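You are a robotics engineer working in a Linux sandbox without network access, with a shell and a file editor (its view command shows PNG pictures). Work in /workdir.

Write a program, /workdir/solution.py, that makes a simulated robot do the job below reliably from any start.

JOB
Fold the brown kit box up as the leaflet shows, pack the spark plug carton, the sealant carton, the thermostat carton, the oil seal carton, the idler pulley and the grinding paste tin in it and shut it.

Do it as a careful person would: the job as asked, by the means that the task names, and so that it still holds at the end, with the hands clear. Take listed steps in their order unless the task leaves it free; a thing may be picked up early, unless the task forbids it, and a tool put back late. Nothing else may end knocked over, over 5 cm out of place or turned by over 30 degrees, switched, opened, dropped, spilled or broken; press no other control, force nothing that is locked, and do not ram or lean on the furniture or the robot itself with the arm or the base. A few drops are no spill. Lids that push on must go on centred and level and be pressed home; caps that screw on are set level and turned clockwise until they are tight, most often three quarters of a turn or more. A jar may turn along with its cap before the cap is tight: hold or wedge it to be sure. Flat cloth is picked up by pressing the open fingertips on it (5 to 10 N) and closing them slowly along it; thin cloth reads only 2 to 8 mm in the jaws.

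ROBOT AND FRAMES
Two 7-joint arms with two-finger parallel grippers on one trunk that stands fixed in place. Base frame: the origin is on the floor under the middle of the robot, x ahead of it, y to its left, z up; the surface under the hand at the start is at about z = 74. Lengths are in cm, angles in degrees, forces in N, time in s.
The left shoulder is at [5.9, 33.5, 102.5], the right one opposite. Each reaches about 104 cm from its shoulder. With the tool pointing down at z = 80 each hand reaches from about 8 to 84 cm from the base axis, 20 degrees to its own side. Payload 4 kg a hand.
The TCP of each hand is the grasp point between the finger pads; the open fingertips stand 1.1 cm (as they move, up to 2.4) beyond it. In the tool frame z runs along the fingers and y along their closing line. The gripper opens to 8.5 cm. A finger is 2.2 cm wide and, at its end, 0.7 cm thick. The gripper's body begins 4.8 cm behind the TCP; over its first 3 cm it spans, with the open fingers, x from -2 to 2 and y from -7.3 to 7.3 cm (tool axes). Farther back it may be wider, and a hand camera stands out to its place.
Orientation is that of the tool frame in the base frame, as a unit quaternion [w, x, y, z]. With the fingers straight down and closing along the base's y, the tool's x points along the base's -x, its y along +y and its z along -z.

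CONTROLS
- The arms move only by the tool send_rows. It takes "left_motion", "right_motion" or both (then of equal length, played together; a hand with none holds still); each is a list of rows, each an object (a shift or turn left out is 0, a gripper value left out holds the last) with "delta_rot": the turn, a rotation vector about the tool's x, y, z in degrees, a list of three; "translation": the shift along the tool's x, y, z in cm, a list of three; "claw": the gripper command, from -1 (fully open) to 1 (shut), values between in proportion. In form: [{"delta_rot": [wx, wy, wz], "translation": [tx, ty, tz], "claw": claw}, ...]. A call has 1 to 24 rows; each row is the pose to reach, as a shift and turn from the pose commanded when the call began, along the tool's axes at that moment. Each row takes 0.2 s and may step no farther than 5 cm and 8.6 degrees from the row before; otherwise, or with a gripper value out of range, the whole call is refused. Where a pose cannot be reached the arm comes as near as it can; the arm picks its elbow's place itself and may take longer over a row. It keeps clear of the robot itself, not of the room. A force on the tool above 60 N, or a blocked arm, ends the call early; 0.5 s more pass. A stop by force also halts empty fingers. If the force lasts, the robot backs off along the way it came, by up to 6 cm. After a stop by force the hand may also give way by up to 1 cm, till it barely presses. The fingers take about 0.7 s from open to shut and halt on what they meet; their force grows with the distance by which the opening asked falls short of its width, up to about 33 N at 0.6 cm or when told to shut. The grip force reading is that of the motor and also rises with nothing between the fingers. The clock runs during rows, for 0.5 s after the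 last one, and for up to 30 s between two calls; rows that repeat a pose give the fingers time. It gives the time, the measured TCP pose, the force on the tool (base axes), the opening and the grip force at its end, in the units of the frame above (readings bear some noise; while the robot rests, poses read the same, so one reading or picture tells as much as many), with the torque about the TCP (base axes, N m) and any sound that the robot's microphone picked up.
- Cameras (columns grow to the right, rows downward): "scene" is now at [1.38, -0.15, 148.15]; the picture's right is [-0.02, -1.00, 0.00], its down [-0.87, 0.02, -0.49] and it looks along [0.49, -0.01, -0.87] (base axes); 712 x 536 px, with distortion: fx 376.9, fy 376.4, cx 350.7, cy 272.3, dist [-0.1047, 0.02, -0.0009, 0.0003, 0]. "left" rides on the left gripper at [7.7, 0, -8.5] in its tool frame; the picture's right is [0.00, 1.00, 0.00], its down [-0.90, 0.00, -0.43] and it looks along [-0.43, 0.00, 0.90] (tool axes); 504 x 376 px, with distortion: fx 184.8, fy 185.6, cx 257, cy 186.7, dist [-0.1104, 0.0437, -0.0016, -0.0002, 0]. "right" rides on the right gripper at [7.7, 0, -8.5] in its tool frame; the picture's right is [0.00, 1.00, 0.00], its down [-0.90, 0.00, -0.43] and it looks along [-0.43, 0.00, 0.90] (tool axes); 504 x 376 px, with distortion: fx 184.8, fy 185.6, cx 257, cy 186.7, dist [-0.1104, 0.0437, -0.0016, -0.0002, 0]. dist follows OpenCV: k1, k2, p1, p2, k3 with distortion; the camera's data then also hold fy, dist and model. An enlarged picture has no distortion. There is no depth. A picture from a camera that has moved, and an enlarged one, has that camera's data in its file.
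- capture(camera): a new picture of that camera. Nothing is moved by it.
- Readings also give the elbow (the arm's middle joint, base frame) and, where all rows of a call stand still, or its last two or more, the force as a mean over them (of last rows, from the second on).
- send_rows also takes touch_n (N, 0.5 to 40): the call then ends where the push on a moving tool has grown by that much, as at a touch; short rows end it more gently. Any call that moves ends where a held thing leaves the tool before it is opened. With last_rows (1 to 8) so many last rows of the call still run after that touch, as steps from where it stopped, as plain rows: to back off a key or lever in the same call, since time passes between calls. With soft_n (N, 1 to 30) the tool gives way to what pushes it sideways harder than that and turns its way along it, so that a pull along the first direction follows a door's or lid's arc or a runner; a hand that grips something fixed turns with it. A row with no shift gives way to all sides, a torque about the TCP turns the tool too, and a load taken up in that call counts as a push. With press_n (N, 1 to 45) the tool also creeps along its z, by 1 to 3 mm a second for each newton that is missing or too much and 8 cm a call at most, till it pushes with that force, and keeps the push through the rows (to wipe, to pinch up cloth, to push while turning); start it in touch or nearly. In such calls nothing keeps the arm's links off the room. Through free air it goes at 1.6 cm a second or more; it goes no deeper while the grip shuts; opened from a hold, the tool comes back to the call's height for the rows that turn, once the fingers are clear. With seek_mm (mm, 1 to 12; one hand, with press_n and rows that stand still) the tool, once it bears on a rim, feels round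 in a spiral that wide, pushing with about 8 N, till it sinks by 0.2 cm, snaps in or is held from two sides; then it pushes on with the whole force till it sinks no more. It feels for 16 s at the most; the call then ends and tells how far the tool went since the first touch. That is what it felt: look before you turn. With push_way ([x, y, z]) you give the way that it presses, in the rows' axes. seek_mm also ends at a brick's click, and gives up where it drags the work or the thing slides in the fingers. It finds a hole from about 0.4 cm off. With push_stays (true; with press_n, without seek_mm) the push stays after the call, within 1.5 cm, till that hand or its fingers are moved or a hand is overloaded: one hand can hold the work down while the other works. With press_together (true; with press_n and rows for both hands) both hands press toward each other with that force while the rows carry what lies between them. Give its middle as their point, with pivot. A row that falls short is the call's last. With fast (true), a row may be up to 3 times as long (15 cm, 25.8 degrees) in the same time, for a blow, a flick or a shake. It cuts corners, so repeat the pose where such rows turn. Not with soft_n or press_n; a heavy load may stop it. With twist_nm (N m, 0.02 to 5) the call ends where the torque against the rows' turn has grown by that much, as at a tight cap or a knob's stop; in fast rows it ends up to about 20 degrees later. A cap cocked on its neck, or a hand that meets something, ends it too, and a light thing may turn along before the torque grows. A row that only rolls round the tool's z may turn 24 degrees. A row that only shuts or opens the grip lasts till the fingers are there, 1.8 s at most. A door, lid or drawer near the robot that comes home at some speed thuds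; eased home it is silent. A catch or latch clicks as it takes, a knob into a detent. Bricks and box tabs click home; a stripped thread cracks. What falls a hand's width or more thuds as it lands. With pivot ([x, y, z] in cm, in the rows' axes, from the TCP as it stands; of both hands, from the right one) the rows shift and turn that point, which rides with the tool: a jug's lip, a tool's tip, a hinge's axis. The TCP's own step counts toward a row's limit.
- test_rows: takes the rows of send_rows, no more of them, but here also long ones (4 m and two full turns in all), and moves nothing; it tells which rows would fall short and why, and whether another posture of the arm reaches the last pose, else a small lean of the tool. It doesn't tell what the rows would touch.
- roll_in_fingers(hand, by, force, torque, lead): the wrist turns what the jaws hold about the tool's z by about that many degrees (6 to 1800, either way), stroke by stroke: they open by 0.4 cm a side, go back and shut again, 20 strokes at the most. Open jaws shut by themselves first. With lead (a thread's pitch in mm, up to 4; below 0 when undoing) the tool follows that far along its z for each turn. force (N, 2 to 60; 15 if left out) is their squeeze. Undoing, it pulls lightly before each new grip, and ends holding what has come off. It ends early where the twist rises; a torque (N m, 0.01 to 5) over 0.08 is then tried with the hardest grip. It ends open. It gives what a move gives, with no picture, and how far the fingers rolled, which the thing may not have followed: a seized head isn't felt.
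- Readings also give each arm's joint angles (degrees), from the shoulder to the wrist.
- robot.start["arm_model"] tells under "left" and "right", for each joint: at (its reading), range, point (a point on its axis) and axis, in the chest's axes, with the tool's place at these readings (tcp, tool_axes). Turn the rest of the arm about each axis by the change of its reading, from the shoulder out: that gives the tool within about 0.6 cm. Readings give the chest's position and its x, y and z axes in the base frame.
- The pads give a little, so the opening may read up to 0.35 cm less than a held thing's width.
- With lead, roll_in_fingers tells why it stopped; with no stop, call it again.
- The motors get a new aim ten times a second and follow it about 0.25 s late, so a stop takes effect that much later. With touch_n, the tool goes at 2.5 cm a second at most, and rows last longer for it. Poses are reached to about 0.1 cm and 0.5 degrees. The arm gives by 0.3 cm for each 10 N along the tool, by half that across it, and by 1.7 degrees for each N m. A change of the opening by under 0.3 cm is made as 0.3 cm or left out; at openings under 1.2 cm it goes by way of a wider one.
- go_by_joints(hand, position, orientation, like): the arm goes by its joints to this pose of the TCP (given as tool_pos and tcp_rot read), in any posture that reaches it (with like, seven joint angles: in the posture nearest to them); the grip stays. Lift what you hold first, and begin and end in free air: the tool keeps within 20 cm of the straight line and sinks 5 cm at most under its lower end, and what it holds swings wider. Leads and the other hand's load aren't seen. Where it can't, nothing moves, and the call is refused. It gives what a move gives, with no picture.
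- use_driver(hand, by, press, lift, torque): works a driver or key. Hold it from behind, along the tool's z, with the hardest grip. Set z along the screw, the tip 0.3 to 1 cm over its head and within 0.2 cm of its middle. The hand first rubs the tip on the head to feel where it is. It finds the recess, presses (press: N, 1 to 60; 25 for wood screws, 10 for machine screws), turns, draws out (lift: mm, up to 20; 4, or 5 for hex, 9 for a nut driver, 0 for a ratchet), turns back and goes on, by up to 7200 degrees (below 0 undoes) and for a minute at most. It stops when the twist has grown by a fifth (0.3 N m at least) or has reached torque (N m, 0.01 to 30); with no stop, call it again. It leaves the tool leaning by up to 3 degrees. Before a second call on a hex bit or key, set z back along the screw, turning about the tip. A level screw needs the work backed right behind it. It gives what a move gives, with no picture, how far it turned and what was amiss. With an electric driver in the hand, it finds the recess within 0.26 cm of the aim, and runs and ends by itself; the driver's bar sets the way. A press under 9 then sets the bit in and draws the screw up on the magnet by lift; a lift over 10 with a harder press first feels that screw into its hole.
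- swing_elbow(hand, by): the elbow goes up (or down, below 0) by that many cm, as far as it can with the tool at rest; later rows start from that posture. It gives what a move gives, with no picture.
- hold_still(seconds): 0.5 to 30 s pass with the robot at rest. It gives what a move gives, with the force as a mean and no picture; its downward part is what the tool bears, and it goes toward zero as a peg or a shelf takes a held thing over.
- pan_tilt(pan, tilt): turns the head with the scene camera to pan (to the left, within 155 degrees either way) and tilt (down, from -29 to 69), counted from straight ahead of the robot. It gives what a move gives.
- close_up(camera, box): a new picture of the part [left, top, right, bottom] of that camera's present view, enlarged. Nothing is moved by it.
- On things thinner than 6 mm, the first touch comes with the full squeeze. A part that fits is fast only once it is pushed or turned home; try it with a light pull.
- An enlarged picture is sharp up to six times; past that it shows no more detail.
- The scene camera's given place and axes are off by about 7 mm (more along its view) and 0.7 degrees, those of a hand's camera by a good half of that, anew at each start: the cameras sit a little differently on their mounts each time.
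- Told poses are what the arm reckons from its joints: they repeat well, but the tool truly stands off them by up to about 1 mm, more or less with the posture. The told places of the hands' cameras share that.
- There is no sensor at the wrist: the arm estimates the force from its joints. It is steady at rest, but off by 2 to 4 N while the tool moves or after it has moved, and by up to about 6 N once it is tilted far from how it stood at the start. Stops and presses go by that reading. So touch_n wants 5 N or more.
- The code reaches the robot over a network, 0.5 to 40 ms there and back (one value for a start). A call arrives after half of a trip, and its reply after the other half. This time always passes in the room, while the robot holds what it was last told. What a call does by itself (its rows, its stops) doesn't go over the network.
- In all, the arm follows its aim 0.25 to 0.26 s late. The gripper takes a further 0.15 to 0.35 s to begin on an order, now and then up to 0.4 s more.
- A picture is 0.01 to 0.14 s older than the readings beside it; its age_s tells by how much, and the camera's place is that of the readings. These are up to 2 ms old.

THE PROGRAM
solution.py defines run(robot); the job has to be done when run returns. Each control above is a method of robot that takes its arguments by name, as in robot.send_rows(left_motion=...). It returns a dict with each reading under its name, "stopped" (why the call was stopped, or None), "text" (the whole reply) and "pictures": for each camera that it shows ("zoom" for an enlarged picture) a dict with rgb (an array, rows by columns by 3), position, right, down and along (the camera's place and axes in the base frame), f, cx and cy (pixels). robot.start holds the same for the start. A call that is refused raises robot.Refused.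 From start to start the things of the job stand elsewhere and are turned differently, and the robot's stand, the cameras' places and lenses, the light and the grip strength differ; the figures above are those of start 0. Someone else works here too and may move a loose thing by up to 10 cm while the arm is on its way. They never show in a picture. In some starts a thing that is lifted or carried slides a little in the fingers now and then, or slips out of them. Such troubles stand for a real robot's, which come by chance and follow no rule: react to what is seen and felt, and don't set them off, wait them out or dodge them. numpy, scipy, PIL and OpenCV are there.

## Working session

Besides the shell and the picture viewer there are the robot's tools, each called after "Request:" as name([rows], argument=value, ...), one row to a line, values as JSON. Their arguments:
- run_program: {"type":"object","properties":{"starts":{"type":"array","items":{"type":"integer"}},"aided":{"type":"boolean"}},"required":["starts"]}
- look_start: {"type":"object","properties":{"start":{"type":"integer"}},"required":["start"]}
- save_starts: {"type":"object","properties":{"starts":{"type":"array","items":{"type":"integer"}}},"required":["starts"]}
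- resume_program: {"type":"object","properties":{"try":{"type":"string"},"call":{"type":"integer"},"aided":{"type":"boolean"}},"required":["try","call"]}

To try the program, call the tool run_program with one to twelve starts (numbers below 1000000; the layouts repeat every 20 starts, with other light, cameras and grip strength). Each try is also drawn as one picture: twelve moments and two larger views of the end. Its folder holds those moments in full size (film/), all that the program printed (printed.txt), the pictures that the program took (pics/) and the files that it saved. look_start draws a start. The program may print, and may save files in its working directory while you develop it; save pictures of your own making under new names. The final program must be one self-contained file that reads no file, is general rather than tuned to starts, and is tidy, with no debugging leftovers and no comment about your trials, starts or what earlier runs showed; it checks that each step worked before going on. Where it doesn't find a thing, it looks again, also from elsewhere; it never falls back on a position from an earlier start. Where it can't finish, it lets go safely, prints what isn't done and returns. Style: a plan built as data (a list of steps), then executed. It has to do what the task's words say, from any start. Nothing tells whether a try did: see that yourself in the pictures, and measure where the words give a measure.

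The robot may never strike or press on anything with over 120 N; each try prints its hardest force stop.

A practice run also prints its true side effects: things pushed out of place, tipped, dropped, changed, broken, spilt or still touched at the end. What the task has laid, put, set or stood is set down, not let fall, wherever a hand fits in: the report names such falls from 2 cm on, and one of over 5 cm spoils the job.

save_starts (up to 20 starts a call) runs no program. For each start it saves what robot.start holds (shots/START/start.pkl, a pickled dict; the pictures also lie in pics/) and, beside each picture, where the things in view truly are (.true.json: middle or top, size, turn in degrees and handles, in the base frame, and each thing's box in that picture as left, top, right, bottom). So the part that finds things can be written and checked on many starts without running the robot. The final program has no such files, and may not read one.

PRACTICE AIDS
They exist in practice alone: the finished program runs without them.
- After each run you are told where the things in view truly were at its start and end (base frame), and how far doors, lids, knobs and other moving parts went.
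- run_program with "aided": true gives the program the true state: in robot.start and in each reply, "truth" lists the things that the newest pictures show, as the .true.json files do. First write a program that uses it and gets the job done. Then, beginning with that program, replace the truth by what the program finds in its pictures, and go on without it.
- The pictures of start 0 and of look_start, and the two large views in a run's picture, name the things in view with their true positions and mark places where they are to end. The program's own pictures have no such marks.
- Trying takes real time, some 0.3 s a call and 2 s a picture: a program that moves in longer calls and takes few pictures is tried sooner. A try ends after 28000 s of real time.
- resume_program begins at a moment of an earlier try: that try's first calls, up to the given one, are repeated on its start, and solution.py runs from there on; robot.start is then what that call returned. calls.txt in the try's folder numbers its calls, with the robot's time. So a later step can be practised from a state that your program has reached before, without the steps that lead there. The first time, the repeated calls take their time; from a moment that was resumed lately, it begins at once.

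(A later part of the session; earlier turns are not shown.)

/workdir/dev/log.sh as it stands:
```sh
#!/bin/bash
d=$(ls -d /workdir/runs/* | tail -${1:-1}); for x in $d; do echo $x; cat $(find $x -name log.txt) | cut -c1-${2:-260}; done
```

Request:
run_program(starts=[0,3], aided=true)

```text
start 0: the program ran to its end; ended at 346 s after 163 calls; force stops 0; side effects: none; picture: runs/058_start0/film.png
truly, at the start (base frame, cm): brown kit box middle [44.8, -8.1, 74.1], turned -21.0 degrees; spark plug carton middle [35.8, 31.9, 75.2], turned -159.0 degrees; brown kit box inside top [44.8, -8.0, 74.3], turned -21.0 degrees; sealant carton middle [56.2, 38.7, 75.1], turned 147.0 degrees; thermostat carton middle [62.9, -29.7, 75.4], turned 69.0 degrees; oil seal carton middle [32.6, -38.1, 74.9], turned -117.0 degrees; idler pulley middle [51.4, -37.9, 75.2], turned 179.0 degrees; grinding paste tin middle [42.7, 40.8, 75.2], turned 43.0 degrees; brown kit box lid flap middle [56.1, 20.7, 74.1], turned to 0.0 degrees (shut 90.0, open 0.0); brown kit box lid middle [52.5, 11.5, 74.1], turned to 0.0 degrees (shut 90.0, open 0.0); brown kit box left lid wing middle [41.2, 16.3, 74.1], turned to 0.0 degrees (shut 90.0, open 0.0); brown kit box back wall middle [48.7, 1.9, 74.1], turned to -0.0 degrees (shut 90.0, open 0.0); brown kit box right lid wing middle [64.0, 7.4, 74.1], turned to 0.0 degrees (shut 90.0, open 0.0); brown kit box right front ear middle [53.2, -23.0, 74.1], turned to -0.0 degrees (shut 90.0, open 0.0); brown kit box left back ear middle [36.3, 6.7, 74.1], turned to 0.0 degrees (shut 90.0, open 0.0); brown kit box front wall middle [40.8, -18.2, 74.1], turned to -0.0 degrees (shut 90.0, open 0.0)
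truly, at the end (base frame, cm): brown kit box middle [53.0, -34.2, 78.0], turned 12.0 degrees; spark plug carton middle [29.7, -6.6, 75.2], turned -91.0 degrees; brown kit box inside top [53.0, -33.9, 78.1], turned 12.0 degrees; sealant carton middle [56.2, 38.7, 75.1], turned 147.0 degrees; thermostat carton middle [65.8, -29.4, 75.4], turned 84.0 degrees; oil seal carton middle [32.6, -38.1, 74.9], turned -117.0 degrees; idler pulley middle [55.7, -48.3, 75.2], turned 157.0 degrees; grinding paste tin middle [42.7, 40.8, 75.2], turned 43.0 degrees; brown kit box left side middle [42.3, -35.2, 80.4], turned to 89.3 degrees (shut 90.0, open 0.0); brown kit box left back ear middle [43.7, -27.7, 76.6], turned to 87.0 degrees (shut 90.0, open 0.0); brown kit box wall top middle [54.0, -38.4, 86.4], turned to 90.0 degrees (shut 90.0, open 0.0); brown kit box inner wall middle [54.2, -39.3, 84.0], turned to 89.2 degrees (shut 90.0, open 0.0); brown kit box front wall middle [54.3, -40.0, 84.3], turned to 89.5 degrees (shut 90.0, open 0.0); brown kit box back wall middle [50.9, -24.5, 74.2], turned to 29.4 degrees (shut 90.0, open 0.0); brown kit box left lid wing middle [38.5, -16.4, 76.2], turned to 85.2 degrees (shut 90.0, open 0.0); brown kit box right back ear middle [58.8, -24.4, 76.6], turned to 86.1 degrees (shut 90.0, open 0.0)
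truly, parts that move: brown kit box lid flap turns from 90 (shut) to 0 (open) degrees: 0 at the start, 0 to 118.7 on the way, 59.9 at the end; brown kit box lid turns from 90 (shut) to 0 (open) degrees: 0 at the start, -2.1 to 8.3 on the way, -1.3 at the end; brown kit box left lid wing turns from 90 (shut) to 0 (open) degrees: 0 at the start, 0 to 160.8 on the way, 85.2 at the end; brown kit box back wall turns from 90 (shut) to 0 (open) degrees: -0 at the start, -0.3 to 86.3 on the way, 29.4 at the end; brown kit box right lid wing turns from 90 (shut) to 0 (open) degrees: 0 at the start, 0 to 161.2 on the way, 90.9 at the end; brown kit box right front ear turns from 90 (shut) to 0 (open) degrees: -0 at the start, -77.4 to 159.7 on the way, 89.6 at the end; brown kit box left back ear turns from 90 (shut) to 0 (open) degrees: 0 at the start, -78.1 to 158.5 on the way, 87 at the end; brown kit box front wall turns from 90 (shut) to 0 (open) degrees: -0 at the start, -0.1 to 90.5 on the way, 89.5 at the end
pack the spark plug carton: the spark plug carton is not in the fingers
pack the spark plug carton: the spark plug carton is not in the box
pack the spark plug carton: the box is not to be seen as it should be
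Not done: pack the spark plug carton

start 3: the program ran to its end; ended at 601 s after 301 calls; force stops 2, the hardest at 67 N; side effects: none; picture: runs/058_start3/film.png
truly, at the start (base frame, cm): brown kit box middle [55.3, -21.7, 74.1], turned 28.0 degrees; spark plug carton middle [51.0, 21.3, 75.2], turned -13.0 degrees; brown kit box inside top [55.2, -21.5, 74.3], turned 28.0 degrees; sealant carton middle [50.4, 32.1, 75.1], turned -15.0 degrees; thermostat carton middle [56.6, -49.1, 75.4], turned 117.0 degrees; oil seal carton middle [68.9, -42.3, 74.9], turned -153.0 degrees; idler pulley middle [63.8, -57.9, 75.2], turned -91.0 degrees; grinding paste tin middle [65.3, 28.4, 75.2], turned -121.0 degrees; brown kit box left front ear middle [48.6, -37.4, 74.1], turned to -0.0 degrees (shut 90.0, open 0.0); brown kit box left side middle [43.5, -27.9, 74.1], turned to 0.0 degrees (shut 90.0, open 0.0); brown kit box lid flap middle [40.7, 5.7, 74.1], turned to 0.0 degrees (shut 90.0, open 0.0); brown kit box wall top middle [61.8, -33.9, 74.1], turned to -0.0 degrees (shut 90.0, open 0.0); brown kit box front wall middle [60.4, -31.2, 74.1], turned to -0.0 degrees (shut 90.0, open 0.0); brown kit box inner wall middle [63.1, -36.5, 74.1], turned to -0.0 degrees (shut 90.0, open 0.0); brown kit box lid middle [45.4, -3.0, 74.1], turned to -0.0 degrees (shut 90.0, open 0.0); brown kit box right lid wing middle [56.0, 3.0, 74.1], turned to 0.0 degrees (shut 90.0, open 0.0)
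truly, at the end (base frame, cm): brown kit box middle [50.6, -16.2, 74.1], turned -10.0 degrees; grinding paste tin middle [57.2, -15.7, 75.5], turned -126.0 degrees; brown kit box wall top middle [49.3, -23.9, 79.5], turned to 82.7 degrees (shut 90.0, open 0.0); brown kit box front wall middle [49.2, -24.3, 76.8], turned to 89.5 degrees (shut 90.0, open 0.0); brown kit box inner wall middle [49.4, -23.6, 76.9], turned to 96.5 degrees (shut 90.0, open 0.0); brown kit box lid flap middle [49.4, -23.1, 77.1], turned to 86.9 degrees (shut 90.0, open 0.0); brown kit box left front ear middle [41.7, -22.6, 76.8], turned to 89.6 degrees (shut 90.0, open 0.0); brown kit box lid middle [50.7, -15.5, 79.4], turned to 92.9 degrees (shut 90.0, open 0.0); brown kit box right lid wing middle [60.7, -17.5, 77.3], turned to 89.8 degrees (shut 90.0, open 0.0); brown kit box right side middle [61.1, -18.0, 76.8], turned to 89.6 degrees (shut 90.0, open 0.0); brown kit box left lid wing middle [40.6, -14.1, 77.3], turned to 89.7 degrees (shut 90.0, open 0.0); brown kit box left side middle [40.1, -14.4, 76.8], turned to 89.4 degrees (shut 90.0, open 0.0); brown kit box back wall middle [52.0, -8.0, 76.8], turned to 87.6 degrees (shut 90.0, open 0.0); brown kit box left back ear middle [44.2, -7.2, 76.8], turned to 89.6 degrees (shut 90.0, open 0.0); short boot middle [53.8, -75.2, 74.9], turned -180.0 degrees; short boot middle [41.8, -78.7, 74.9], turned 0.0 degrees
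truly, parts that move: brown kit box left front ear turns from 90 (shut) to 0 (open) degrees: -0 at the start, -77.5 to 160 on the way, 89.6 at the end; brown kit box left side turns from 90 (shut) to 0 (open) degrees: 0 at the start, 0 to 160.8 on the way, 89.4 at the end; brown kit box lid flap turns from 90 (shut) to 0 (open) degrees: 0 at the start, 0 to 134 on the way, 86.9 at the end; brown kit box wall top turns from 90 (shut) to 0 (open) degrees: -0 at the start, -0.7 to 84.5 on the way, 82.7 at the end; brown kit box front wall turns from 90 (shut) to 0 (open) degrees: -0 at the start, -0.1 to 90.6 on the way, 89.5 at the end; brown kit box inner wall turns from 90 (shut) to 0 (open) degrees: -0 at the start, -0 to 130.1 on the way, 96.5 at the end; brown kit box lid turns from 90 (shut) to 0 (open) degrees: -0 at the start, -1.8 to 92.9 on the way, 92.9 at the end; brown kit box right lid wing turns from 90 (shut) to 0 (open) degrees: 0 at the start, 0 to 160.7 on the way, 89.8 at the end
pack the sealant carton: stopped in row 4 (left hand): the force on the tool passed its limit at 67 N (the readings are from after the stop); the commanded pose is now the measured one
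pack the sealant carton: stopped in row 17 (left hand): the force on the tool passed its limit at 60 N (the readings are from after the stop); the commanded pose is now the measured one
```

```bash
cd /workdir; ls; ls runs | tail -8; bash dev/log.sh 2 | head -300
```

```text
__pycache__
dev
pics
runs
shots
solution.py
src
start0
052_start8
053_start8
054_start8
055_start8
056_start8
057_start8
058_start0
058_start3
/workdir/runs/058_start0
#0 turn the wrists over call 0 t=0
    joint margin (6, 'l7') force 1.93
#1 find the blank call 4 t=21
    mounts [-0.09  0.56 -0.41  0.07  0.2  -0.04] [ 0.06  0.04 -0.25  0.13 -0.25 -0.68] [-0.02  0.14 -0.2  -1.36 -0.07 -0.2 ] err [ 0.06  0.03 -0.11]
#2 find the parts call 13 t=30
    part 1 spark p True score 0.00 at [35.8 31.9] err [0. 0. 0.] z1.2 tilt 0
    part 1 sealant True score 0.00 at [56.2 38.7] err [0. 0. 0.] z1.1 tilt 0
    part 1 thermos True score 0.00 at [ 62.9 -29.7] err [0. 0. 0.] z1.4 tilt 0
    part 1 oil sea True score 0.00 at [ 32.6 -38.1] err [0. 0. 0.] z0.9 tilt 0
    part 1 idler p True score 0.00 at [ 51.4 -37.9] err [0. 0. 0.] z1.2 tilt 0
    part 1 grindin True score 0.00 at [42.7 40.8] err [0. 0. 0.] z1.2 tilt 0
#3 choose where to fold call 13 t=30
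    box [ 44.86  -8.07 -21.22] edge [ 22.06 -12.47   0.  ] leaflet [ 66.67   2.24 -12.  ] station [42. -9. -3.] -1
#4 clear the way call 13 t=30
#5 raise the first side wall call 13 t=30
    14 36s  |l tip[6.  0.9 8.8] F[-0.  1.  0.] w0.00 |r tip[-17.6   0.    9.1] F[ 1.  0. -0.] w0.00 
    look 7 agree 0.97 moved [-0.07 -0.04 -0.01] err [-0.   -0.01 -0.1 ]
    16 38s  |l tip[6.  1.  0.7] F[-8.  4. 29.] w0.00 |r tip[-17.7   0.    1.5] F[0. 0. 1.] w0.00 
    17 42s nw=46 |r tip[-14.2  -0.    3.8] F[-7. -2.  2.] w0.00 
    18 44s nw=70 |r tip[-13.3   0.    3.3] F[-4. -1.  3.] w0.00 
    19 50s nw=161 nfe=-78 nbe=-78 |r tip[-7.   0.   1.3] F[-1. -4. 26.] w0.00 
    20 51s nw=90 nfe=-41 nbe=-41 |r tip[-12.9   0.    6.9] F[1. 2. 0.] w0.00 
    21 54s nfe=-41 |l tip[-0.1 34.1 14. ] F[-1. -1.  1.] w0.00 |r tip[ -0. -23.  14.] F[-2.  2.  0.] w0.00 
    look 8 agree 0.90 moved [ 0.46 -0.22  0.63] err [0.06 0.07 0.21]
    hinge 8 near wall true 89.8 seen None | nfe=-41
#6 move the blank call 22 t=54
    look 9 agree 0.89 moved [-0.03  0.   -0.04] err [0.03 0.07 0.08]
    look 10 agree 0.90 moved [0.04 0.01 0.14] err [0.04 0.01 0.36]
#7 raise the second side wall call 29 t=67
    look 11 agree 0.89 moved [ 0.   -0.02 -0.01] err [ 0.05 -0.    0.47]
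    look 12 agree 0.79 moved [-0.24 -0.16 -0.48] err [0.01 0.04 0.36]
    hinge 12 far wall true 89.0 seen None | nfe=-41 ffe=-40
#8 fold the far front ear in call 38 t=88
    look 13 agree 0.81 moved [-0.01 -0.   -0.  ] err [-0.    0.04  0.19]
    look 14 agree 0.84 moved [-0.02 -0.03 -0.24] err [-0.02  0.01  0.4 ]
    hinge 14 far front ear true 88.7 seen None | nfe=-41 ffe=89
#9 fold the near front ear in call 45 t=102
    look 15 agree 0.91 moved [ 0.   -0.01 -0.04] err [-0.02 -0.01  0.36]
    look 16 agree 0.88 moved [ 0.27  0.12 -0.09] err [0.05 0.01 0.27]
    hinge 16 near front ear true 88.3 seen None | nfe=88 ffe=89
    joint margin (4, 'r4') force 35.51
#10 fold the far back ear in call 53 t=119
    look 17 agree 0.87 moved [ 0.   -0.01  0.01] err [ 0.05 -0.    0.28]
    look 18 agree 0.95 moved [-0.01  0.01 -0.03] err [0.04 0.01 0.25]
    hinge 18 far back ear true 87.0 seen None | nfe=88 ffe=89
    joint margin (22, 'r4') force 43.46
#11 fold the near back ear in call 60 t=134
    look 19 agree 0.99 moved [ 0.01 -0.02  0.06] err [ 0.05 -0.01  0.31]
    look 20 agree 1.00 moved [-0.   -0.   -0.16] err [ 0.05 -0.02  0.15]
    hinge 20 near back ear true 87.9 seen None | nfe=88 ffe=88
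    joint margin (7, 'l4') force 42.84
#12 roll the front wall over the ears call 67 t=149
    68 152s nw=88 nbe=88 fw=86 fbe=87 |l tip[0.1 3.5 8.9] F[-0.  1. -0.] w0.00 |r tip[  0.  -20.8   9. ] F[-0.  1.  1.] w0.00 
    look 21 agree 1.00 moved [ 0.01  0.01 -0.02] err [ 0.06 -0.01  0.13]
    70 154s nw=88 nbe=88 fw=86 fbe=87 |l tip[-0.   3.4  0.7] F[-4.  8. 35.] w0.00 |r tip[ -0.  -20.8   1.6] F[ 1. -0.  1.] w0.00 
    71 158s wt=11 iw=56 nw=88 nbe=88 fw=86 fbe=87 |r tip[  0.  -16.7   4.5] F[-0. -8.  9.] w0.00 
    72 160s FW=9 wt=13 iw=58 nw=88 nbe=88 ffe=88 fbe=87 |r tip[  0.  -16.2   3.3] F[ 0. -3.  1.] w0.00 
    73 164s wt=4 iw=85 nfe=88 nbe=88 ffe=88 fbe=87 |r tip[ -0.  -14.1   3.3] F[-0.  1.  0.] w0.31 
    74 167s FW=82 iw=26 nfe=89 nbe=88 ffe=89 fbe=87 |r tip[ 0.  -8.   8.9] F[ 2. -1. -6.] w0.29 
    75 171s FW=40 wt=2 iw=58 nw=88 nbe=88 ffe=89 fbe=87 |r tip[  4.5 -15.7   5.7] F[ 1. -2.  1.] w4.99 
    76 173s FW=89 wt=2 iw=66 nw=88 nbe=88 ffe=90 fbe=87 |r tip[ 4.5 -7.5  6. ] F[ 1. -4.  2.] w3.17 
    77 176s FW=90 wt=29 iw=128 nbe=88 fw=87 ffe=90 fbe=87 |r tip[ 4.7 -7.3  2.2] F[ 1. -3. 14.] w2.21 
    78 178s FW=90 wt=31 iw=127 nw=88 nfe=90 nbe=88 fw=87 ffe=90 |l tip[-6.5  4.   8. ] F[ 2.  0. -1.] w0.00 
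    79 181s FW=89 wt=69 iw=96 nw=88 nfe=90 nbe=88 fw=88 ffe=90 |l tip[-6.6 -8.3  5.9] F[-5.  6. 39.] w0.00 
    80 183s FW=89 wt=80 iw=88 nw=89 nfe=90 nbe=88 fw=89 ffe=90 |r tip[ 4.7 -7.6  1.8] F[4. 2. 4.] w1.75 
    81 184s FW=89 wt=80 iw=88 nw=89 nfe=90 nbe=88 fw=89 ffe=90 |r tip[ 4.7 -7.6  1.8] F[ 4. -4.  6.] w1.80 
    82 186s FW=89 wt=74 iw=98 nw=89 nfe=90 nbe=88 fw=89 ffe=90 |r tip[ 4.7 -7.8  1.8] F[ 2. -1.  5.] w1.49 
    83 188s FW=89 wt=74 iw=98 nw=89 nfe=90 nbe=88 fw=89 ffe=90 |r tip[ 4.5 -7.8  1.6] F[ 1. -4.  3.] w1.63 
    84 190s FW=90 wt=71 iw=109 nw=88 nfe=90 nbe=88 fw=88 ffe=90 |r tip[ 4.5 -8.   1.6] F[ 2. -1.  2.] w0.96 stopped in row 6 (right hand): the held thing left the tool; the commanded pose is now the
    85 191s FW=90 wt=72 iw=108 nw=88 nfe=90 nbe=88 fw=88 ffe=90 |l tip[-6.5 -8.2  5.8] F[-5. 10. 42.] w0.00 |r tip[ 4.5 -8.   1.6] F[ 1. -5.  4.] w0.96 
    86 193s FW=90 wt=92 iw=89 nw=89 nfe=90 nbe=88 fw=89 ffe=90 |r tip[ 4.6 -7.8  1.5] F[ 2. -5.  3.] w1.61 heard: click, click 
    87 194s FW=90 wt=90 iw=89 nw=89 nfe=90 nbe=88 fw=89 ffe=90 |l tip[-6.4  4.   8.9] F[ 1. -2.  1.] w0.00 
    88 196s FW=90 wt=90 iw=89 nw=89 nbe=88 fw=89 ffe=90 |r tip[ 4.6 -6.3  8. ] F[ 2. -1. -0.] w4.03 
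    89 199s FW=90 wt=90 iw=89 nfe=90 ffe=90 |l tip[ 0.  33.9 13.9] F[ 0. -2.  1.] w0.00 |r tip[ -0.  -23.   14.1] F[-1.  1.  2.] w4.03 
    look 22 agree 1.00 moved [-0.11  0.22  1.47] err [-0.05  0.01  0.54]
    hinge 22 front wall true 89.5 seen None | FW=90 wt=90 iw=89 nfe=90 ffe=90
    joint margin (13, 'r2') force 44.08
#13 fold the near wing call 90 t=199
    look 23 agree 1.00 moved [ 0.02  0.08 -0.1 ] err [-0.04  0.1   0.41]
    look 24 agree 1.00 moved [ 0.36  0.07 -0.13] err [-0.08  0.07  0.3 ]
    hinge 24 near wing true 90.9 seen None | FW=90 wt=90 iw=89 nwing=91 nfe=90 ffe=90
#14 fold the far wing call 99 t=221
    look 25 agree 1.00 moved [ 0.02 -0.01 -0.01] err [-0.06  0.06  0.29]
    look 26 agree 0.96 moved [-0.21  0.2   0.26] err [-0.07  0.06  0.26]
    hinge 26 far wing true 91.2 seen None | FW=90 wt=90 iw=89 nwing=91 fwing=91 ffe=90
#15 fold the flap call 108 t=243
    look 27 agree 1.00 moved [ 0.02 -0.    0.06] err [-0.05  0.06  0.21]
    look 28 agree 0.89 moved [ 0.07 -0.02  0.11] err [-0.08  0.14 -0.06]
    hinge 28 flap true 66.2 seen None | FW=90 wt=90 iw=89 flap=66 nwing=91 nfe=90 fwing=91
#16 raise the lid call 117 t=265
    118 268s FW=90 wt=90 iw=89 nwing=91 nbe=88 fw=89 ffe=90 fbe=87 |l tip[-10.   22.    9.1] F[ 1.  1. -0.] w3.00 |r tip[2.  1.5 8.9] F[2. 1. 0.] w0.00 
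    look 29 agree 1.00 moved [0.03 0.04 0.11] err [-0.05  0.17  0.1 ]
    120 269s FW=90 wt=90 iw=89 nwing=91 fw=89 ffe=90 fbe=87 |l tip[-9.9 22.   6.7] F[ 2. -0.  1.] w3.00 |r tip[2.1 1.6 0.5] F[-4. -6. 34.] w0.00 
    121 272s FW=90 wt=90 iw=89 nwing=94 fw=89 ffe=90 fbe=87 |l tip[-10.  22.   2.] F[ 3. -1.  1.] w0.31 
    122 276s FW=90 wt=90 iw=89 bw=70 nwing=93 fw=89 ffe=90 fbe=88 |l tip[-10.1  11.9  13.7] F[ 2.  6. -0.] w0.31 
    123 281s FW=90 wt=90 iw=89 bw=19 nbe=88 fw=89 ffe=90 fbe=87 |l tip[-6.  19.1 24.4] F[-3. -3.  1.] w0.00 
    124 284s FW=90 wt=90 iw=89 bw=19 lid=-2 flap=66 fw=89 fbe=87 |l tip[ 0.1 28.   4. ] F[ 1.  0. -0.] w0.00 
    125 288s FW=90 wt=90 iw=89 bw=86 lid=8 flap=66 fw=89 fbe=89 |l tip[-0.   7.9 17.5] F[ 1.  1. -2.] w0.00 
    126 292s FW=90 wt=90 iw=89 bw=33 flap=66 fw=89 ffe=90 fbe=87 |l tip[ 0.1 33.   6. ] F[ 2. -2. -1.] w0.00 
    127 297s FW=90 wt=90 iw=89 flap=66 nwing=91 fwing=91 ffe=90 |l tip[ 0. 34. 14.] F[ 1. -1.  0.] w0.00 |r tip[  0.1 -23.   13.9] F[1. 1. 0.] w0.00 
    look 32 agree 0.36 moved [-0.08  0.35  2.7 ] err [-0.13  0.42  2.75]
    hinge 32 back wall true 33.3 seen None | FW=90 wt=90 iw=89 flap=66 nwing=91 fwing=91 ffe=90
#17 pack the spark plug carton call 130 t=297
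    part 33 spark p True score 0.00 at [35.8 31.9] err [0. 0. 0.] z1.2 tilt 0
    look 34 agree 0.95 moved [ 0.06 -0.26 -2.45] err [-0.07  0.15  0.35]
    part 35 spark p True score 0.00 at [-4.2 -1. ] err [0. 0. 0.] z1.2 tilt 0
!! pack the spark plug carton: the spark plug carton is not in the fingers
    part 36 spark p True score 0.00 at [29.7 -6.6] err [0. 0. 0.] z1.2 tilt 0
    part 37 spark p True score 0.00 at [29.7 -6.6] err [0. 0. 0.] z1.2 tilt 0
!! pack the spark plug carton: the spark plug carton is not in the box
    part 38 spark p True score 0.00 at [29.7 -6.6] err [0. 0. 0.] z1.2 tilt 0
!! pack the spark plug carton: the box is not to be seen as it should be
!! Not done: pack the spark plug carton
/workdir/runs/058_start3
#0 turn the wrists over call 0 t=0
    joint margin (4, 'l7') force 1.45
#1 find the blank call 4 t=32
    mounts [ 0.13 -0.11  0.35  0.49  0.09 -0.64] [ 0.07  0.01  0.25 -0.21  0.51  0.29] [ 0.72 -0.36  1.06  1.28  1.08  0.55] err [-0.04  0.04 -0.4 ]
#2 find the parts call 13 t=42
    part 1 spark p True score 0.00 at [51.  21.3] err [0. 0. 0.] z1.2 tilt 0
    part 1 sealant True score 0.00 at [50.4 32.1] err [0. 0. 0.] z1.1 tilt 0
    part 1 thermos True score 0.00 at [ 56.6 -49.1] err [0. 0. 0.] z1.4 tilt 0
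    part 1 oil sea True score 0.00 at [ 68.9 -42.3] err [0. 0. 0.] z0.9 tilt 0
    part 1 idler p True score 0.00 at [ 63.8 -57.9] err [0. 0. 0.] z1.2 tilt 0
    part 1 grindin True score 0.00 at [65.3 28.4] err [0. 0. 0.] z1.2 tilt 0
#3 choose where to fold call 13 t=42
    box [ 55.26 -21.66  27.67] edge [ 37.06 -21.67  -0.5 ] leaflet [ 78.58 -15.11   9.  ] station [ 50. -10.   0.] -1
#4 clear the way call 13 t=42
    part 7 spark p True score 0.00 at [51.  21.3] err [0. 0. 0.] z1.2 tilt 0
    part 8 spark p True score 0.00 at [71. 19.] err [0. 0. 0.] z1.2 tilt 0
#5 raise the first side wall call 24 t=64
    25 68s  |l tip[6.2 1.1 8.9] F[ 1.  2. -0.] w0.00 |r tip[-17.6   0.1   9. ] F[1. 1. 0.] w0.00 
    look 9 agree 0.99 moved [-0.06 -0.03 -0.08] err [-0.09  0.01 -0.49]
    27 70s  |l tip[6.  0.7 0.7] F[-2.  7. 22.] w0.00 |r tip[-17.6   0.1   1.5] F[0. 0. 0.] w0.00 
    28 74s nw=47 |r tip[-14.   -0.    3.8] F[-9. -1.  4.] w0.00 
    29 76s nw=68 |r tip[-13.1   0.    3.3] F[-5. -0.  2.] w0.00 
    30 82s nw=161 nfe=-78 nbe=-77 |r tip[-6.8 -0.   1.3] F[-3.  1. 23.] w0.00 
    31 83s nw=90 nfe=-40 nbe=-40 |r tip[-12.9  -0.    6.9] F[ 1. -0. -1.] w0.00 
    32 86s nfe=-40 |l tip[ 0.  34.  13.8] F[ 1. -1.  1.] w0.00 |r tip[  0. -23.  14.] F[-0.  0.  0.] w0.00 
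    look 10 agree 0.87 moved [ 0.63  0.26 -0.25] err [-0.06 -0.03 -0.58]
    hinge 10 near wall true 89.5 seen None | nfe=-40
#6 move the blank call 33 t=86
    look 11 agree 0.86 moved [-0.01 -0.01 -0.02] err [-0.07 -0.04 -0.56]
    look 12 agree 0.89 moved [ 0.17 -0.03 -0.6 ] err [ 0.07 -0.03 -0.6 ]
#7 raise the second side wall call 40 t=100
    look 13 agree 0.83 moved [ 0.01  0.15 -0.04] err [ 0.08  0.13 -0.64]
    look 14 agree 0.76 moved [-0.2  -0.23 -0.67] err [ 0.08  0.09 -0.53]
    hinge 14 far wall true 88.1 seen None | nfe=-40 ffe=-39
#8 fold the far front ear in call 49 t=121
    look 15 agree 0.79 moved [-0.02  0.    0.02] err [ 0.07  0.1  -0.64]
    look 16 agree 0.82 moved [ 0.04 -0.13 -0.26] err [ 0.    0.07 -0.48]
    hinge 16 far front ear true 88.8 seen None | nfe=-40 ffe=89
#9 fold the near front ear in call 56 t=136
    look 17 agree 0.93 moved [-0.    0.03  0.03] err [ 0.    0.09 -0.42]
    look 18 agree 0.85 moved [ 0.05 -0.09  0.19] err [ 0.05  0.1  -0.55]
    hinge 18 near front ear true 88.8 seen None | nfe=89 ffe=89
    joint margin (5, 'r4') force 29.89
#10 fold the far back ear in call 63 t=150
    look 19 agree 0.83 moved [0.02 0.01 0.06] err [ 0.07  0.12 -0.59]
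    look 20 agree 0.89 moved [-0.03 -0.07 -0.09] err [ 0.05  0.05 -0.57]
    hinge 20 far back ear true 87.8 seen None | nfe=89 ffe=89
#11 fold the near back ear in call 70 t=164
    look 21 agree 0.99 moved [ 0.01 -0.12  0.07] err [ 0.05 -0.07 -0.6 ]
    look 22 agree 0.94 moved [-0.02  0.09 -0.14] err [ 0.03  0.12 -0.35]
    hinge 22 near back ear true 88.0 seen None | nfe=89 ffe=89
#12 roll the front wall over the ears call 77 t=179
    78 183s nw=87 nbe=88 fw=87 fbe=88 |l tip[-0.1  3.5  8.9] F[-0.  2.  0.] w0.00 |r tip[  0.  -20.8   9. ] F[ 0.  0. -0.] w0.00 
    look 23 agree 0.96 moved [0.   0.01 0.04] err [ 0.03  0.13 -0.26]
    80 184s nw=87 nbe=88 fw=87 fbe=88 |l tip[0.1 3.5 0.7] F[-5.  7. 28.] w0.00 |r tip[ -0.1 -20.7   1.5] F[ 0.  1. -0.] w0.00 
    81 189s wt=12 iw=52 nw=87 nbe=88 fw=87 fbe=88 |r tip[ -0.  -16.8   4.6] F[ -0. -10.  10.] w0.00 
    82 191s FW=8 wt=14 iw=58 nfe=89 nbe=88 fw=87 fbe=88 |r tip[ -0.1 -16.2   3.3] F[-1. -4.  1.] w0.00 
    83 195s wt=4 iw=86 nfe=89 nbe=88 ffe=89 fbe=88 |r tip[ -0.1 -14.1   3.3] F[ 0. -2.  1.] w0.32 
    84 198s FW=82 iw=26 nfe=89 nbe=88 fw=87 fbe=88 |r tip[-0.1 -8.   9.1] F[ 1. -3. -3.] w0.32 
    85 203s FW=40 wt=2 iw=58 nbe=88 fw=87 ffe=89 fbe=88 |r tip[  4.4 -15.7   5.6] F[ 1. -3. -0.] w4.99 
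    86 205s FW=86 wt=2 iw=66 nbe=88 fw=87 ffe=89 fbe=88 |r tip[ 4.5 -7.6  5.9] F[-0. -4.  1.] w3.16 
    87 207s FW=87 wt=8 iw=120 nbe=88 fw=87 ffe=89 fbe=88 |r tip[ 4.5 -7.4  4.5] F[-1. -2.  2.] w2.09 stopped in row 6 (right hand): the held thing left the tool; the commanded pose is now the
    88 209s FW=90 wt=25 iw=130 nbe=88 fw=88 ffe=90 fbe=88 |l tip[0.2 3.6 0.7] F[-4.  8. 30.] w0.00 |r tip[ 4.7 -7.1  2.4] F[ 0.  1. 17.] w2.20 
    89 210s FW=90 wt=31 iw=128 nw=88 nfe=90 nbe=88 fw=88 ffe=90 |l tip[-6.4  4.   8. ] F[0. 2. 2.] w0.00 
    90 213s FW=90 wt=36 iw=126 nw=88 nfe=90 nbe=88 fw=88 ffe=90 |l tip[-6.5 -8.4  6.1] F[-4.  9. 38.] w0.00 
    91 215s FW=90 wt=59 iw=121 nw=88 nfe=90 nbe=88 fw=88 ffe=90 |r tip[ 4.6 -7.9  1.6] F[ 3. -1.  5.] w0.96 
    92 216s FW=89 wt=72 iw=100 nw=88 nfe=90 nbe=88 fw=88 ffe=90 |r tip[ 4.6 -7.8  1.5] F[ 4. -3.  3.] w1.68 
    93 218s FW=90 wt=70 iw=110 nw=88 nfe=90 nbe=88 fw=88 ffe=90 |r tip[ 4.6 -7.9  1.5] F[ 5. -2.  4.] w0.99 
    94 220s FW=90 wt=84 iw=95 nw=89 nfe=90 nbe=88 fw=89 ffe=90 |r tip[ 4.6 -7.8  1.4] F[ 3. -4.  3.] w1.57 heard: click, click 
    95 221s FW=90 wt=84 iw=95 nw=89 nfe=90 nbe=88 fw=89 ffe=90 |l tip[-6.6  4.   9.1] F[1. 1. 0.] w0.00 
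    96 224s FW=90 wt=84 iw=95 nw=89 nbe=88 fw=89 ffe=90 |r tip[ 4.6 -6.3  7.9] F[ 1.  1. -1.] w4.03 
    97 227s FW=90 wt=84 iw=95 nfe=90 ffe=90 |l tip[-0.  34.  14.1] F[2. 0. 0.] w0.00 |r tip[ -0.  -22.9  14. ] F[ 0.  1. -0.] w4.03 
    look 24 agree 0.85 moved [ 0.08 -0.03  0.97] err [ 0.01 -0.1  -0.41]
    hinge 24 front wall true 89.5 seen None | FW=90 wt=84 iw=95 nfe=90 ffe=90
#13 fold the near wing call 98 t=227
    look 25 agree 0.98 moved [-0.    0.01  0.03] err [ 0.01 -0.09 -0.38]
    look 26 agree 0.88 moved [ 0.41  0.12 -0.34] err [ 0.02 -0.07 -0.72]
    hinge 26 near wing true 91.8 seen None | FW=90 wt=84 iw=95 nwing=92 nfe=90 ffe=90
#14 fold the far wing call 107 t=250
    look 27 agree 0.89 moved [ 0.   -0.01  0.01] err [ 0.02 -0.09 -0.71]
    look 28 agree 0.83 moved [-0.04  0.15  0.48] err [ 0.08 -0.14 -0.51]
    hinge 28 far wing true 90.9 seen None | FW=90 wt=84 iw=95 nwing=92 nfe=90 fwing=91
#15 fold the flap call 116 t=272
    look 29 agree 0.87 moved [ 0.01 -0.01  0.05] err [ 0.1  -0.14 -0.56]
    look 30 agree 0.91 moved [ 0.17 -0.15  0.33] err [ 0.07 -0.19 -0.63]
    hinge 30 flap true 67.1 seen None | FW=90 wt=84 iw=95 flap=67 nwing=92 nfe=90 fwing=91
#16 raise the lid call 125 t=295
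    126 298s FW=90 wt=84 iw=95 flap=67 nwing=92 fw=89 ffe=90 fbe=88 |l tip[-10.  22.   9.] F[1. 2. 0.] w2.99 |r tip[2.1 1.5 9. ] F[-0.  0. -1.] w0.00 
    look 31 agree 0.98 moved [0.02 0.03 0.08] err [ 0.09 -0.16 -0.48]
    128 299s FW=90 wt=84 iw=95 nwing=92 fw=89 ffe=90 fbe=88 |l tip[-9.9 22.   6.7] F[0. 1. 2.] w2.99 |r tip[1.9 1.5 0.5] F[-6. -6. 28.] w0.00 
    129 302s FW=90 wt=84 iw=95 nwing=94 fw=89 ffe=90 fbe=88 |l tip[-10.1  21.9   2.1] F[ 1. -1.  0.] w0.32 
    130 306s FW=90 wt=84 iw=95 bw=71 nwing=93 fw=89 ffe=90 fbe=88 |l tip[-10.2  11.7  13.6] F[ 4.  3. -5.] w0.32 
    131 311s FW=90 wt=84 iw=95 bw=20 nbe=88 fw=89 ffe=90 fbe=88 |l tip[-6.  19.1 24.4] F[1. 1. 0.] w0.00 
    132 314s FW=90 wt=84 iw=95 lid=-2 flap=67 fw=89 ffe=90 fbe=88 |l tip[ 0.1 27.9  4. ] F[1. 2. 2.] w0.00 
    133 318s FW=90 wt=84 iw=95 bw=87 lid=8 flap=67 fw=89 fbe=89 |l tip[ 0.   7.8 17.5] F[1. 2. 0.] w0.00 
    134 320s FW=90 wt=84 iw=95 bw=34 flap=67 fw=89 ffe=90 fbe=88 |l tip[ 0. 33.  6.] F[-0.  2. -0.] w0.00 
    135 326s FW=90 wt=84 iw=95 flap=67 nwing=92 nfe=90 fwing=91 |l tip[ 0.1 34.  14. ] F[-1.  1.  1.] w0.00 |r tip[ -0.  -23.1  14.1] F[ 0. -0. -0.] w0.00 
    look 34 agree 0.39 moved [-0.09  0.38  2.56] err [-0.1   0.13  2.01]
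    hinge 34 back wall true 33.8 seen None | FW=90 wt=84 iw=95 flap=67 nwing=92 nfe=90 fwing=91
#17 pack the spark plug carton call 138 t=326
    part 35 spark p True score 0.00 at [71. 19.] err [0. 0. 0.] z1.2 tilt 0
    look 36 agree 0.89 moved [ 0.14 -0.3  -2.64] err [ 0.04 -0.17 -0.63]
    part 37 spark p True score 0.00 at [-4.3 -0.9] err [0. 0. 0.] z1.5 tilt 0
    part 38 spark p True score 0.00 at [-6.2 -2.3] err [0. 0. 0.] z1.5 tilt 0
#18 pack the idler pulley call 158 t=361
    part 39 idler p True score 0.00 at [ 63.8 -57.9] err [0. 0. 0.] z1.2 tilt 0
    look 40 agree 0.92 moved [0.01 0.01 0.02] err [ 0.05 -0.16 -0.61]
    part 41 idler p True score 0.00 at [-0.2  4. ] err [0. 0. 0.] z1.5 tilt 0
    part 42 idler p True score 0.00 at [-6.   4.8] err [0. 0. 0.] z1.5 tilt 0
#19 pack the sealant carton call 178 t=394
    part 43 sealant True score 0.00 at [50.4 32.1] err [0. 0. 0.] z1.1 tilt 0
    look 44 agree 0.93 moved [-0.01  0.01  0.02] err [ 0.04 -0.16 -0.59]
    186 406s bw=90 lid=85 flap=48 nwing=92 nbe=90 fw=89 fwing=91 fbe=90 |l tip[2.  2.9 5.7] F[-1.  3.  6.] w2.81 stopped in row 4 (left hand): the force on the tool passed its limit at 67 N (the readings
!! pack the sealant carton: stopped in row 4 (left hand): the force on the tool passed its limit at 67 N (the readings are from after the stop); the commanded pose is now the measured one
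    part 45 sealant True score 0.00 at [50.3 32.1] err [0. 0. 0.] z1.1 tilt 0
    look 48 agree 0.51 moved [-0.73 -4.49 -7.12] err [ 0.01 -0.15 -0.42]
    201 432s FW=90 wt=83 bw=62 lid=59 flap=134 nwing=91 fwing=90 fbe=90 |l tip[ 2.   3.2 15. ] F[-1.  1.  1.] w2.73 stopped in row 17 (left hand): the force on the tool passed its limit at 60 N (the reading
!! pack the sealant carton: stopped in row 17 (left hand): the force on the tool passed its limit at 60 N (the readings are from after the stop); the commanded pose is now the measured one
    part 49 sealant True score 0.00 at [50.2 32. ] err [0. 0. 0.] z1.1 tilt 0
    look 52 agree 0.58 moved [ 0.06 -0.13 -0.38] err [-0.03 -0.08 -0.38]
    part 53 sealant True score 0.00 at [3.4 3.3] err [0. 0. 0.] z1.4 tilt 0
    part 54 sealant True score 0.00 at [3.4 5.9] err [0. 0. 0.] z1.4 tilt 0
#20 pack the thermostat carton call 229 t=482
    part 55 thermos True score 0.00 at [ 56.6 -49.1] err [0. 0. 0.] z1.4 tilt 0
    look 58 agree 0.57 moved [0.   0.   0.01] err [-0.03 -0.08 -0.36]
    part 59 thermos True score 0.00 at [ 3.9 -1.9] err [0. 0. 0.] z1.7 tilt 0
    part 60 thermos True score 0.00 at [ 6.2 -3.9] err [0. 0. 0.] z1.7 tilt 0
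#21 pack the grinding paste tin call 251 t=509
    part 61 grindin True score 0.00 at [65.3 28.4] err [0. 0. 0.] z1.2 tilt 0
    look 64 agree 0.59 moved [0.02 0.   0.02] err [-0.01 -0.08 -0.35]
    part 65 grindin True score 0.00 at [0.3 1.3] err [0. 0. 0.] z1.5 tilt 0
    part 66 grindin True score 0.00 at [6.4 1.7] err [0. 0. 0.] z1.5 tilt 0
#22 pack the oil seal carton call 273 t=548
    part 67 oil sea True score 0.00 at [ 68.9 -42.3] err [0. 0. 0.] z0.9 tilt 0
    look 68 agree 0.60 moved [-0.02 -0.    0.03] err [-0.03 -0.08 -0.31]
    part 69 oil sea True score 0.00 at [-0.2 -1.5] err [0. 0. 0.] z1.2 tilt 0
#23 shut the lid call 286 t=571
    287 576s FW=90 wt=83 iw=96 lid=30 flap=64 nw=89 nfe=90 fw=89 |l tip[-0.  33.   9.9] F[-2. -0.  0.] w0.00 |r tip[ 0.  -7.3  9. ] F[-0. -2. -1.] w0.00 
    look 72 agree 0.58 moved [ 0.01 -0.01  0.01] err [-0.02 -0.08 -0.3 ]
    291 578s FW=90 wt=83 iw=96 lid=30 flap=64 nwing=91 nfe=90 fwing=91 |l tip[ 0.  23.1  6.6] F[-2.  1.  0.] w0.00 |r tip[-0.  -7.3  5.9] F[-0.  1. 11.] w0.00 
    292 581s FW=91 wt=83 iw=96 lid=57 flap=64 nwing=90 nfe=90 fwing=90 |l tip[ 0.8  1.9 15.5] F[-4. 34. 34.] w0.00 
    293 583s FW=90 wt=83 iw=96 lid=56 flap=64 nwing=90 nfe=90 fwing=90 |r tip[ -0.1 -14.    7. ] F[ 0. -2. -1.] w0.00 
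    294 584s FW=90 wt=83 iw=96 lid=69 flap=64 nwing=90 nfe=90 fwing=91 |l tip[ 0.  -2.  10.1] F[0. 2. 2.] w0.00 
    295 586s FW=90 wt=83 iw=96 lid=69 flap=120 nwing=90 nfe=90 fwing=91 |r tip[ 0.  -6.5  8.1] F[-1. -4. -2.] w0.00 
    296 588s FW=90 wt=83 iw=96 bw=86 lid=78 flap=126 nwing=90 nfe=90 |l tip[ 0.  -2.8  8.4] F[0. 2. 7.] w0.00 |r tip[-0.  -6.9  6. ] F[ 0. -5. -3.] w0.00 
    297 589s FW=90 wt=83 iw=96 bw=86 lid=80 flap=93 nwing=90 fwing=90 |r tip[  0.  -15.1   9.1] F[-0. -2. -1.] w0.00 
    298 593s FW=90 wt=83 iw=96 bw=88 lid=93 flap=87 nw=89 nwing=90 |l tip[ 0.  -2.9  5.6] F[-0.  1.  4.] w0.00 
    299 595s FW=90 wt=83 iw=96 bw=88 lid=93 flap=87 nwing=90 nfe=90 |l tip[ 0.1 -2.9 13.4] F[ 0.  1. -1.] w0.00 
    300 601s FW=90 wt=83 iw=96 lid=93 flap=87 nfe=90 fw=90 fwing=90 |l tip[-0. 34. 14.] F[ 0.  2. -0.] w0.00 |r tip[ -0. -23.  14.] F[ 1.  1. -1.] w0.00 
    look 73 agree 0.87 moved [ 0.49 -1.47 -2.53] err [-0.03 -0.06  0.06]
    hinge 73 lid true 92.9 seen None | FW=90 wt=83 iw=96 lid=93 flap=87 nfe=90 fw=90 fwing=90
    joint margin (15, 'r2') force 48.51
END 601.1 FW=90 wt=83 iw=96 lid=93 flap=87 nfe=90 fw=90 fwing=90
```

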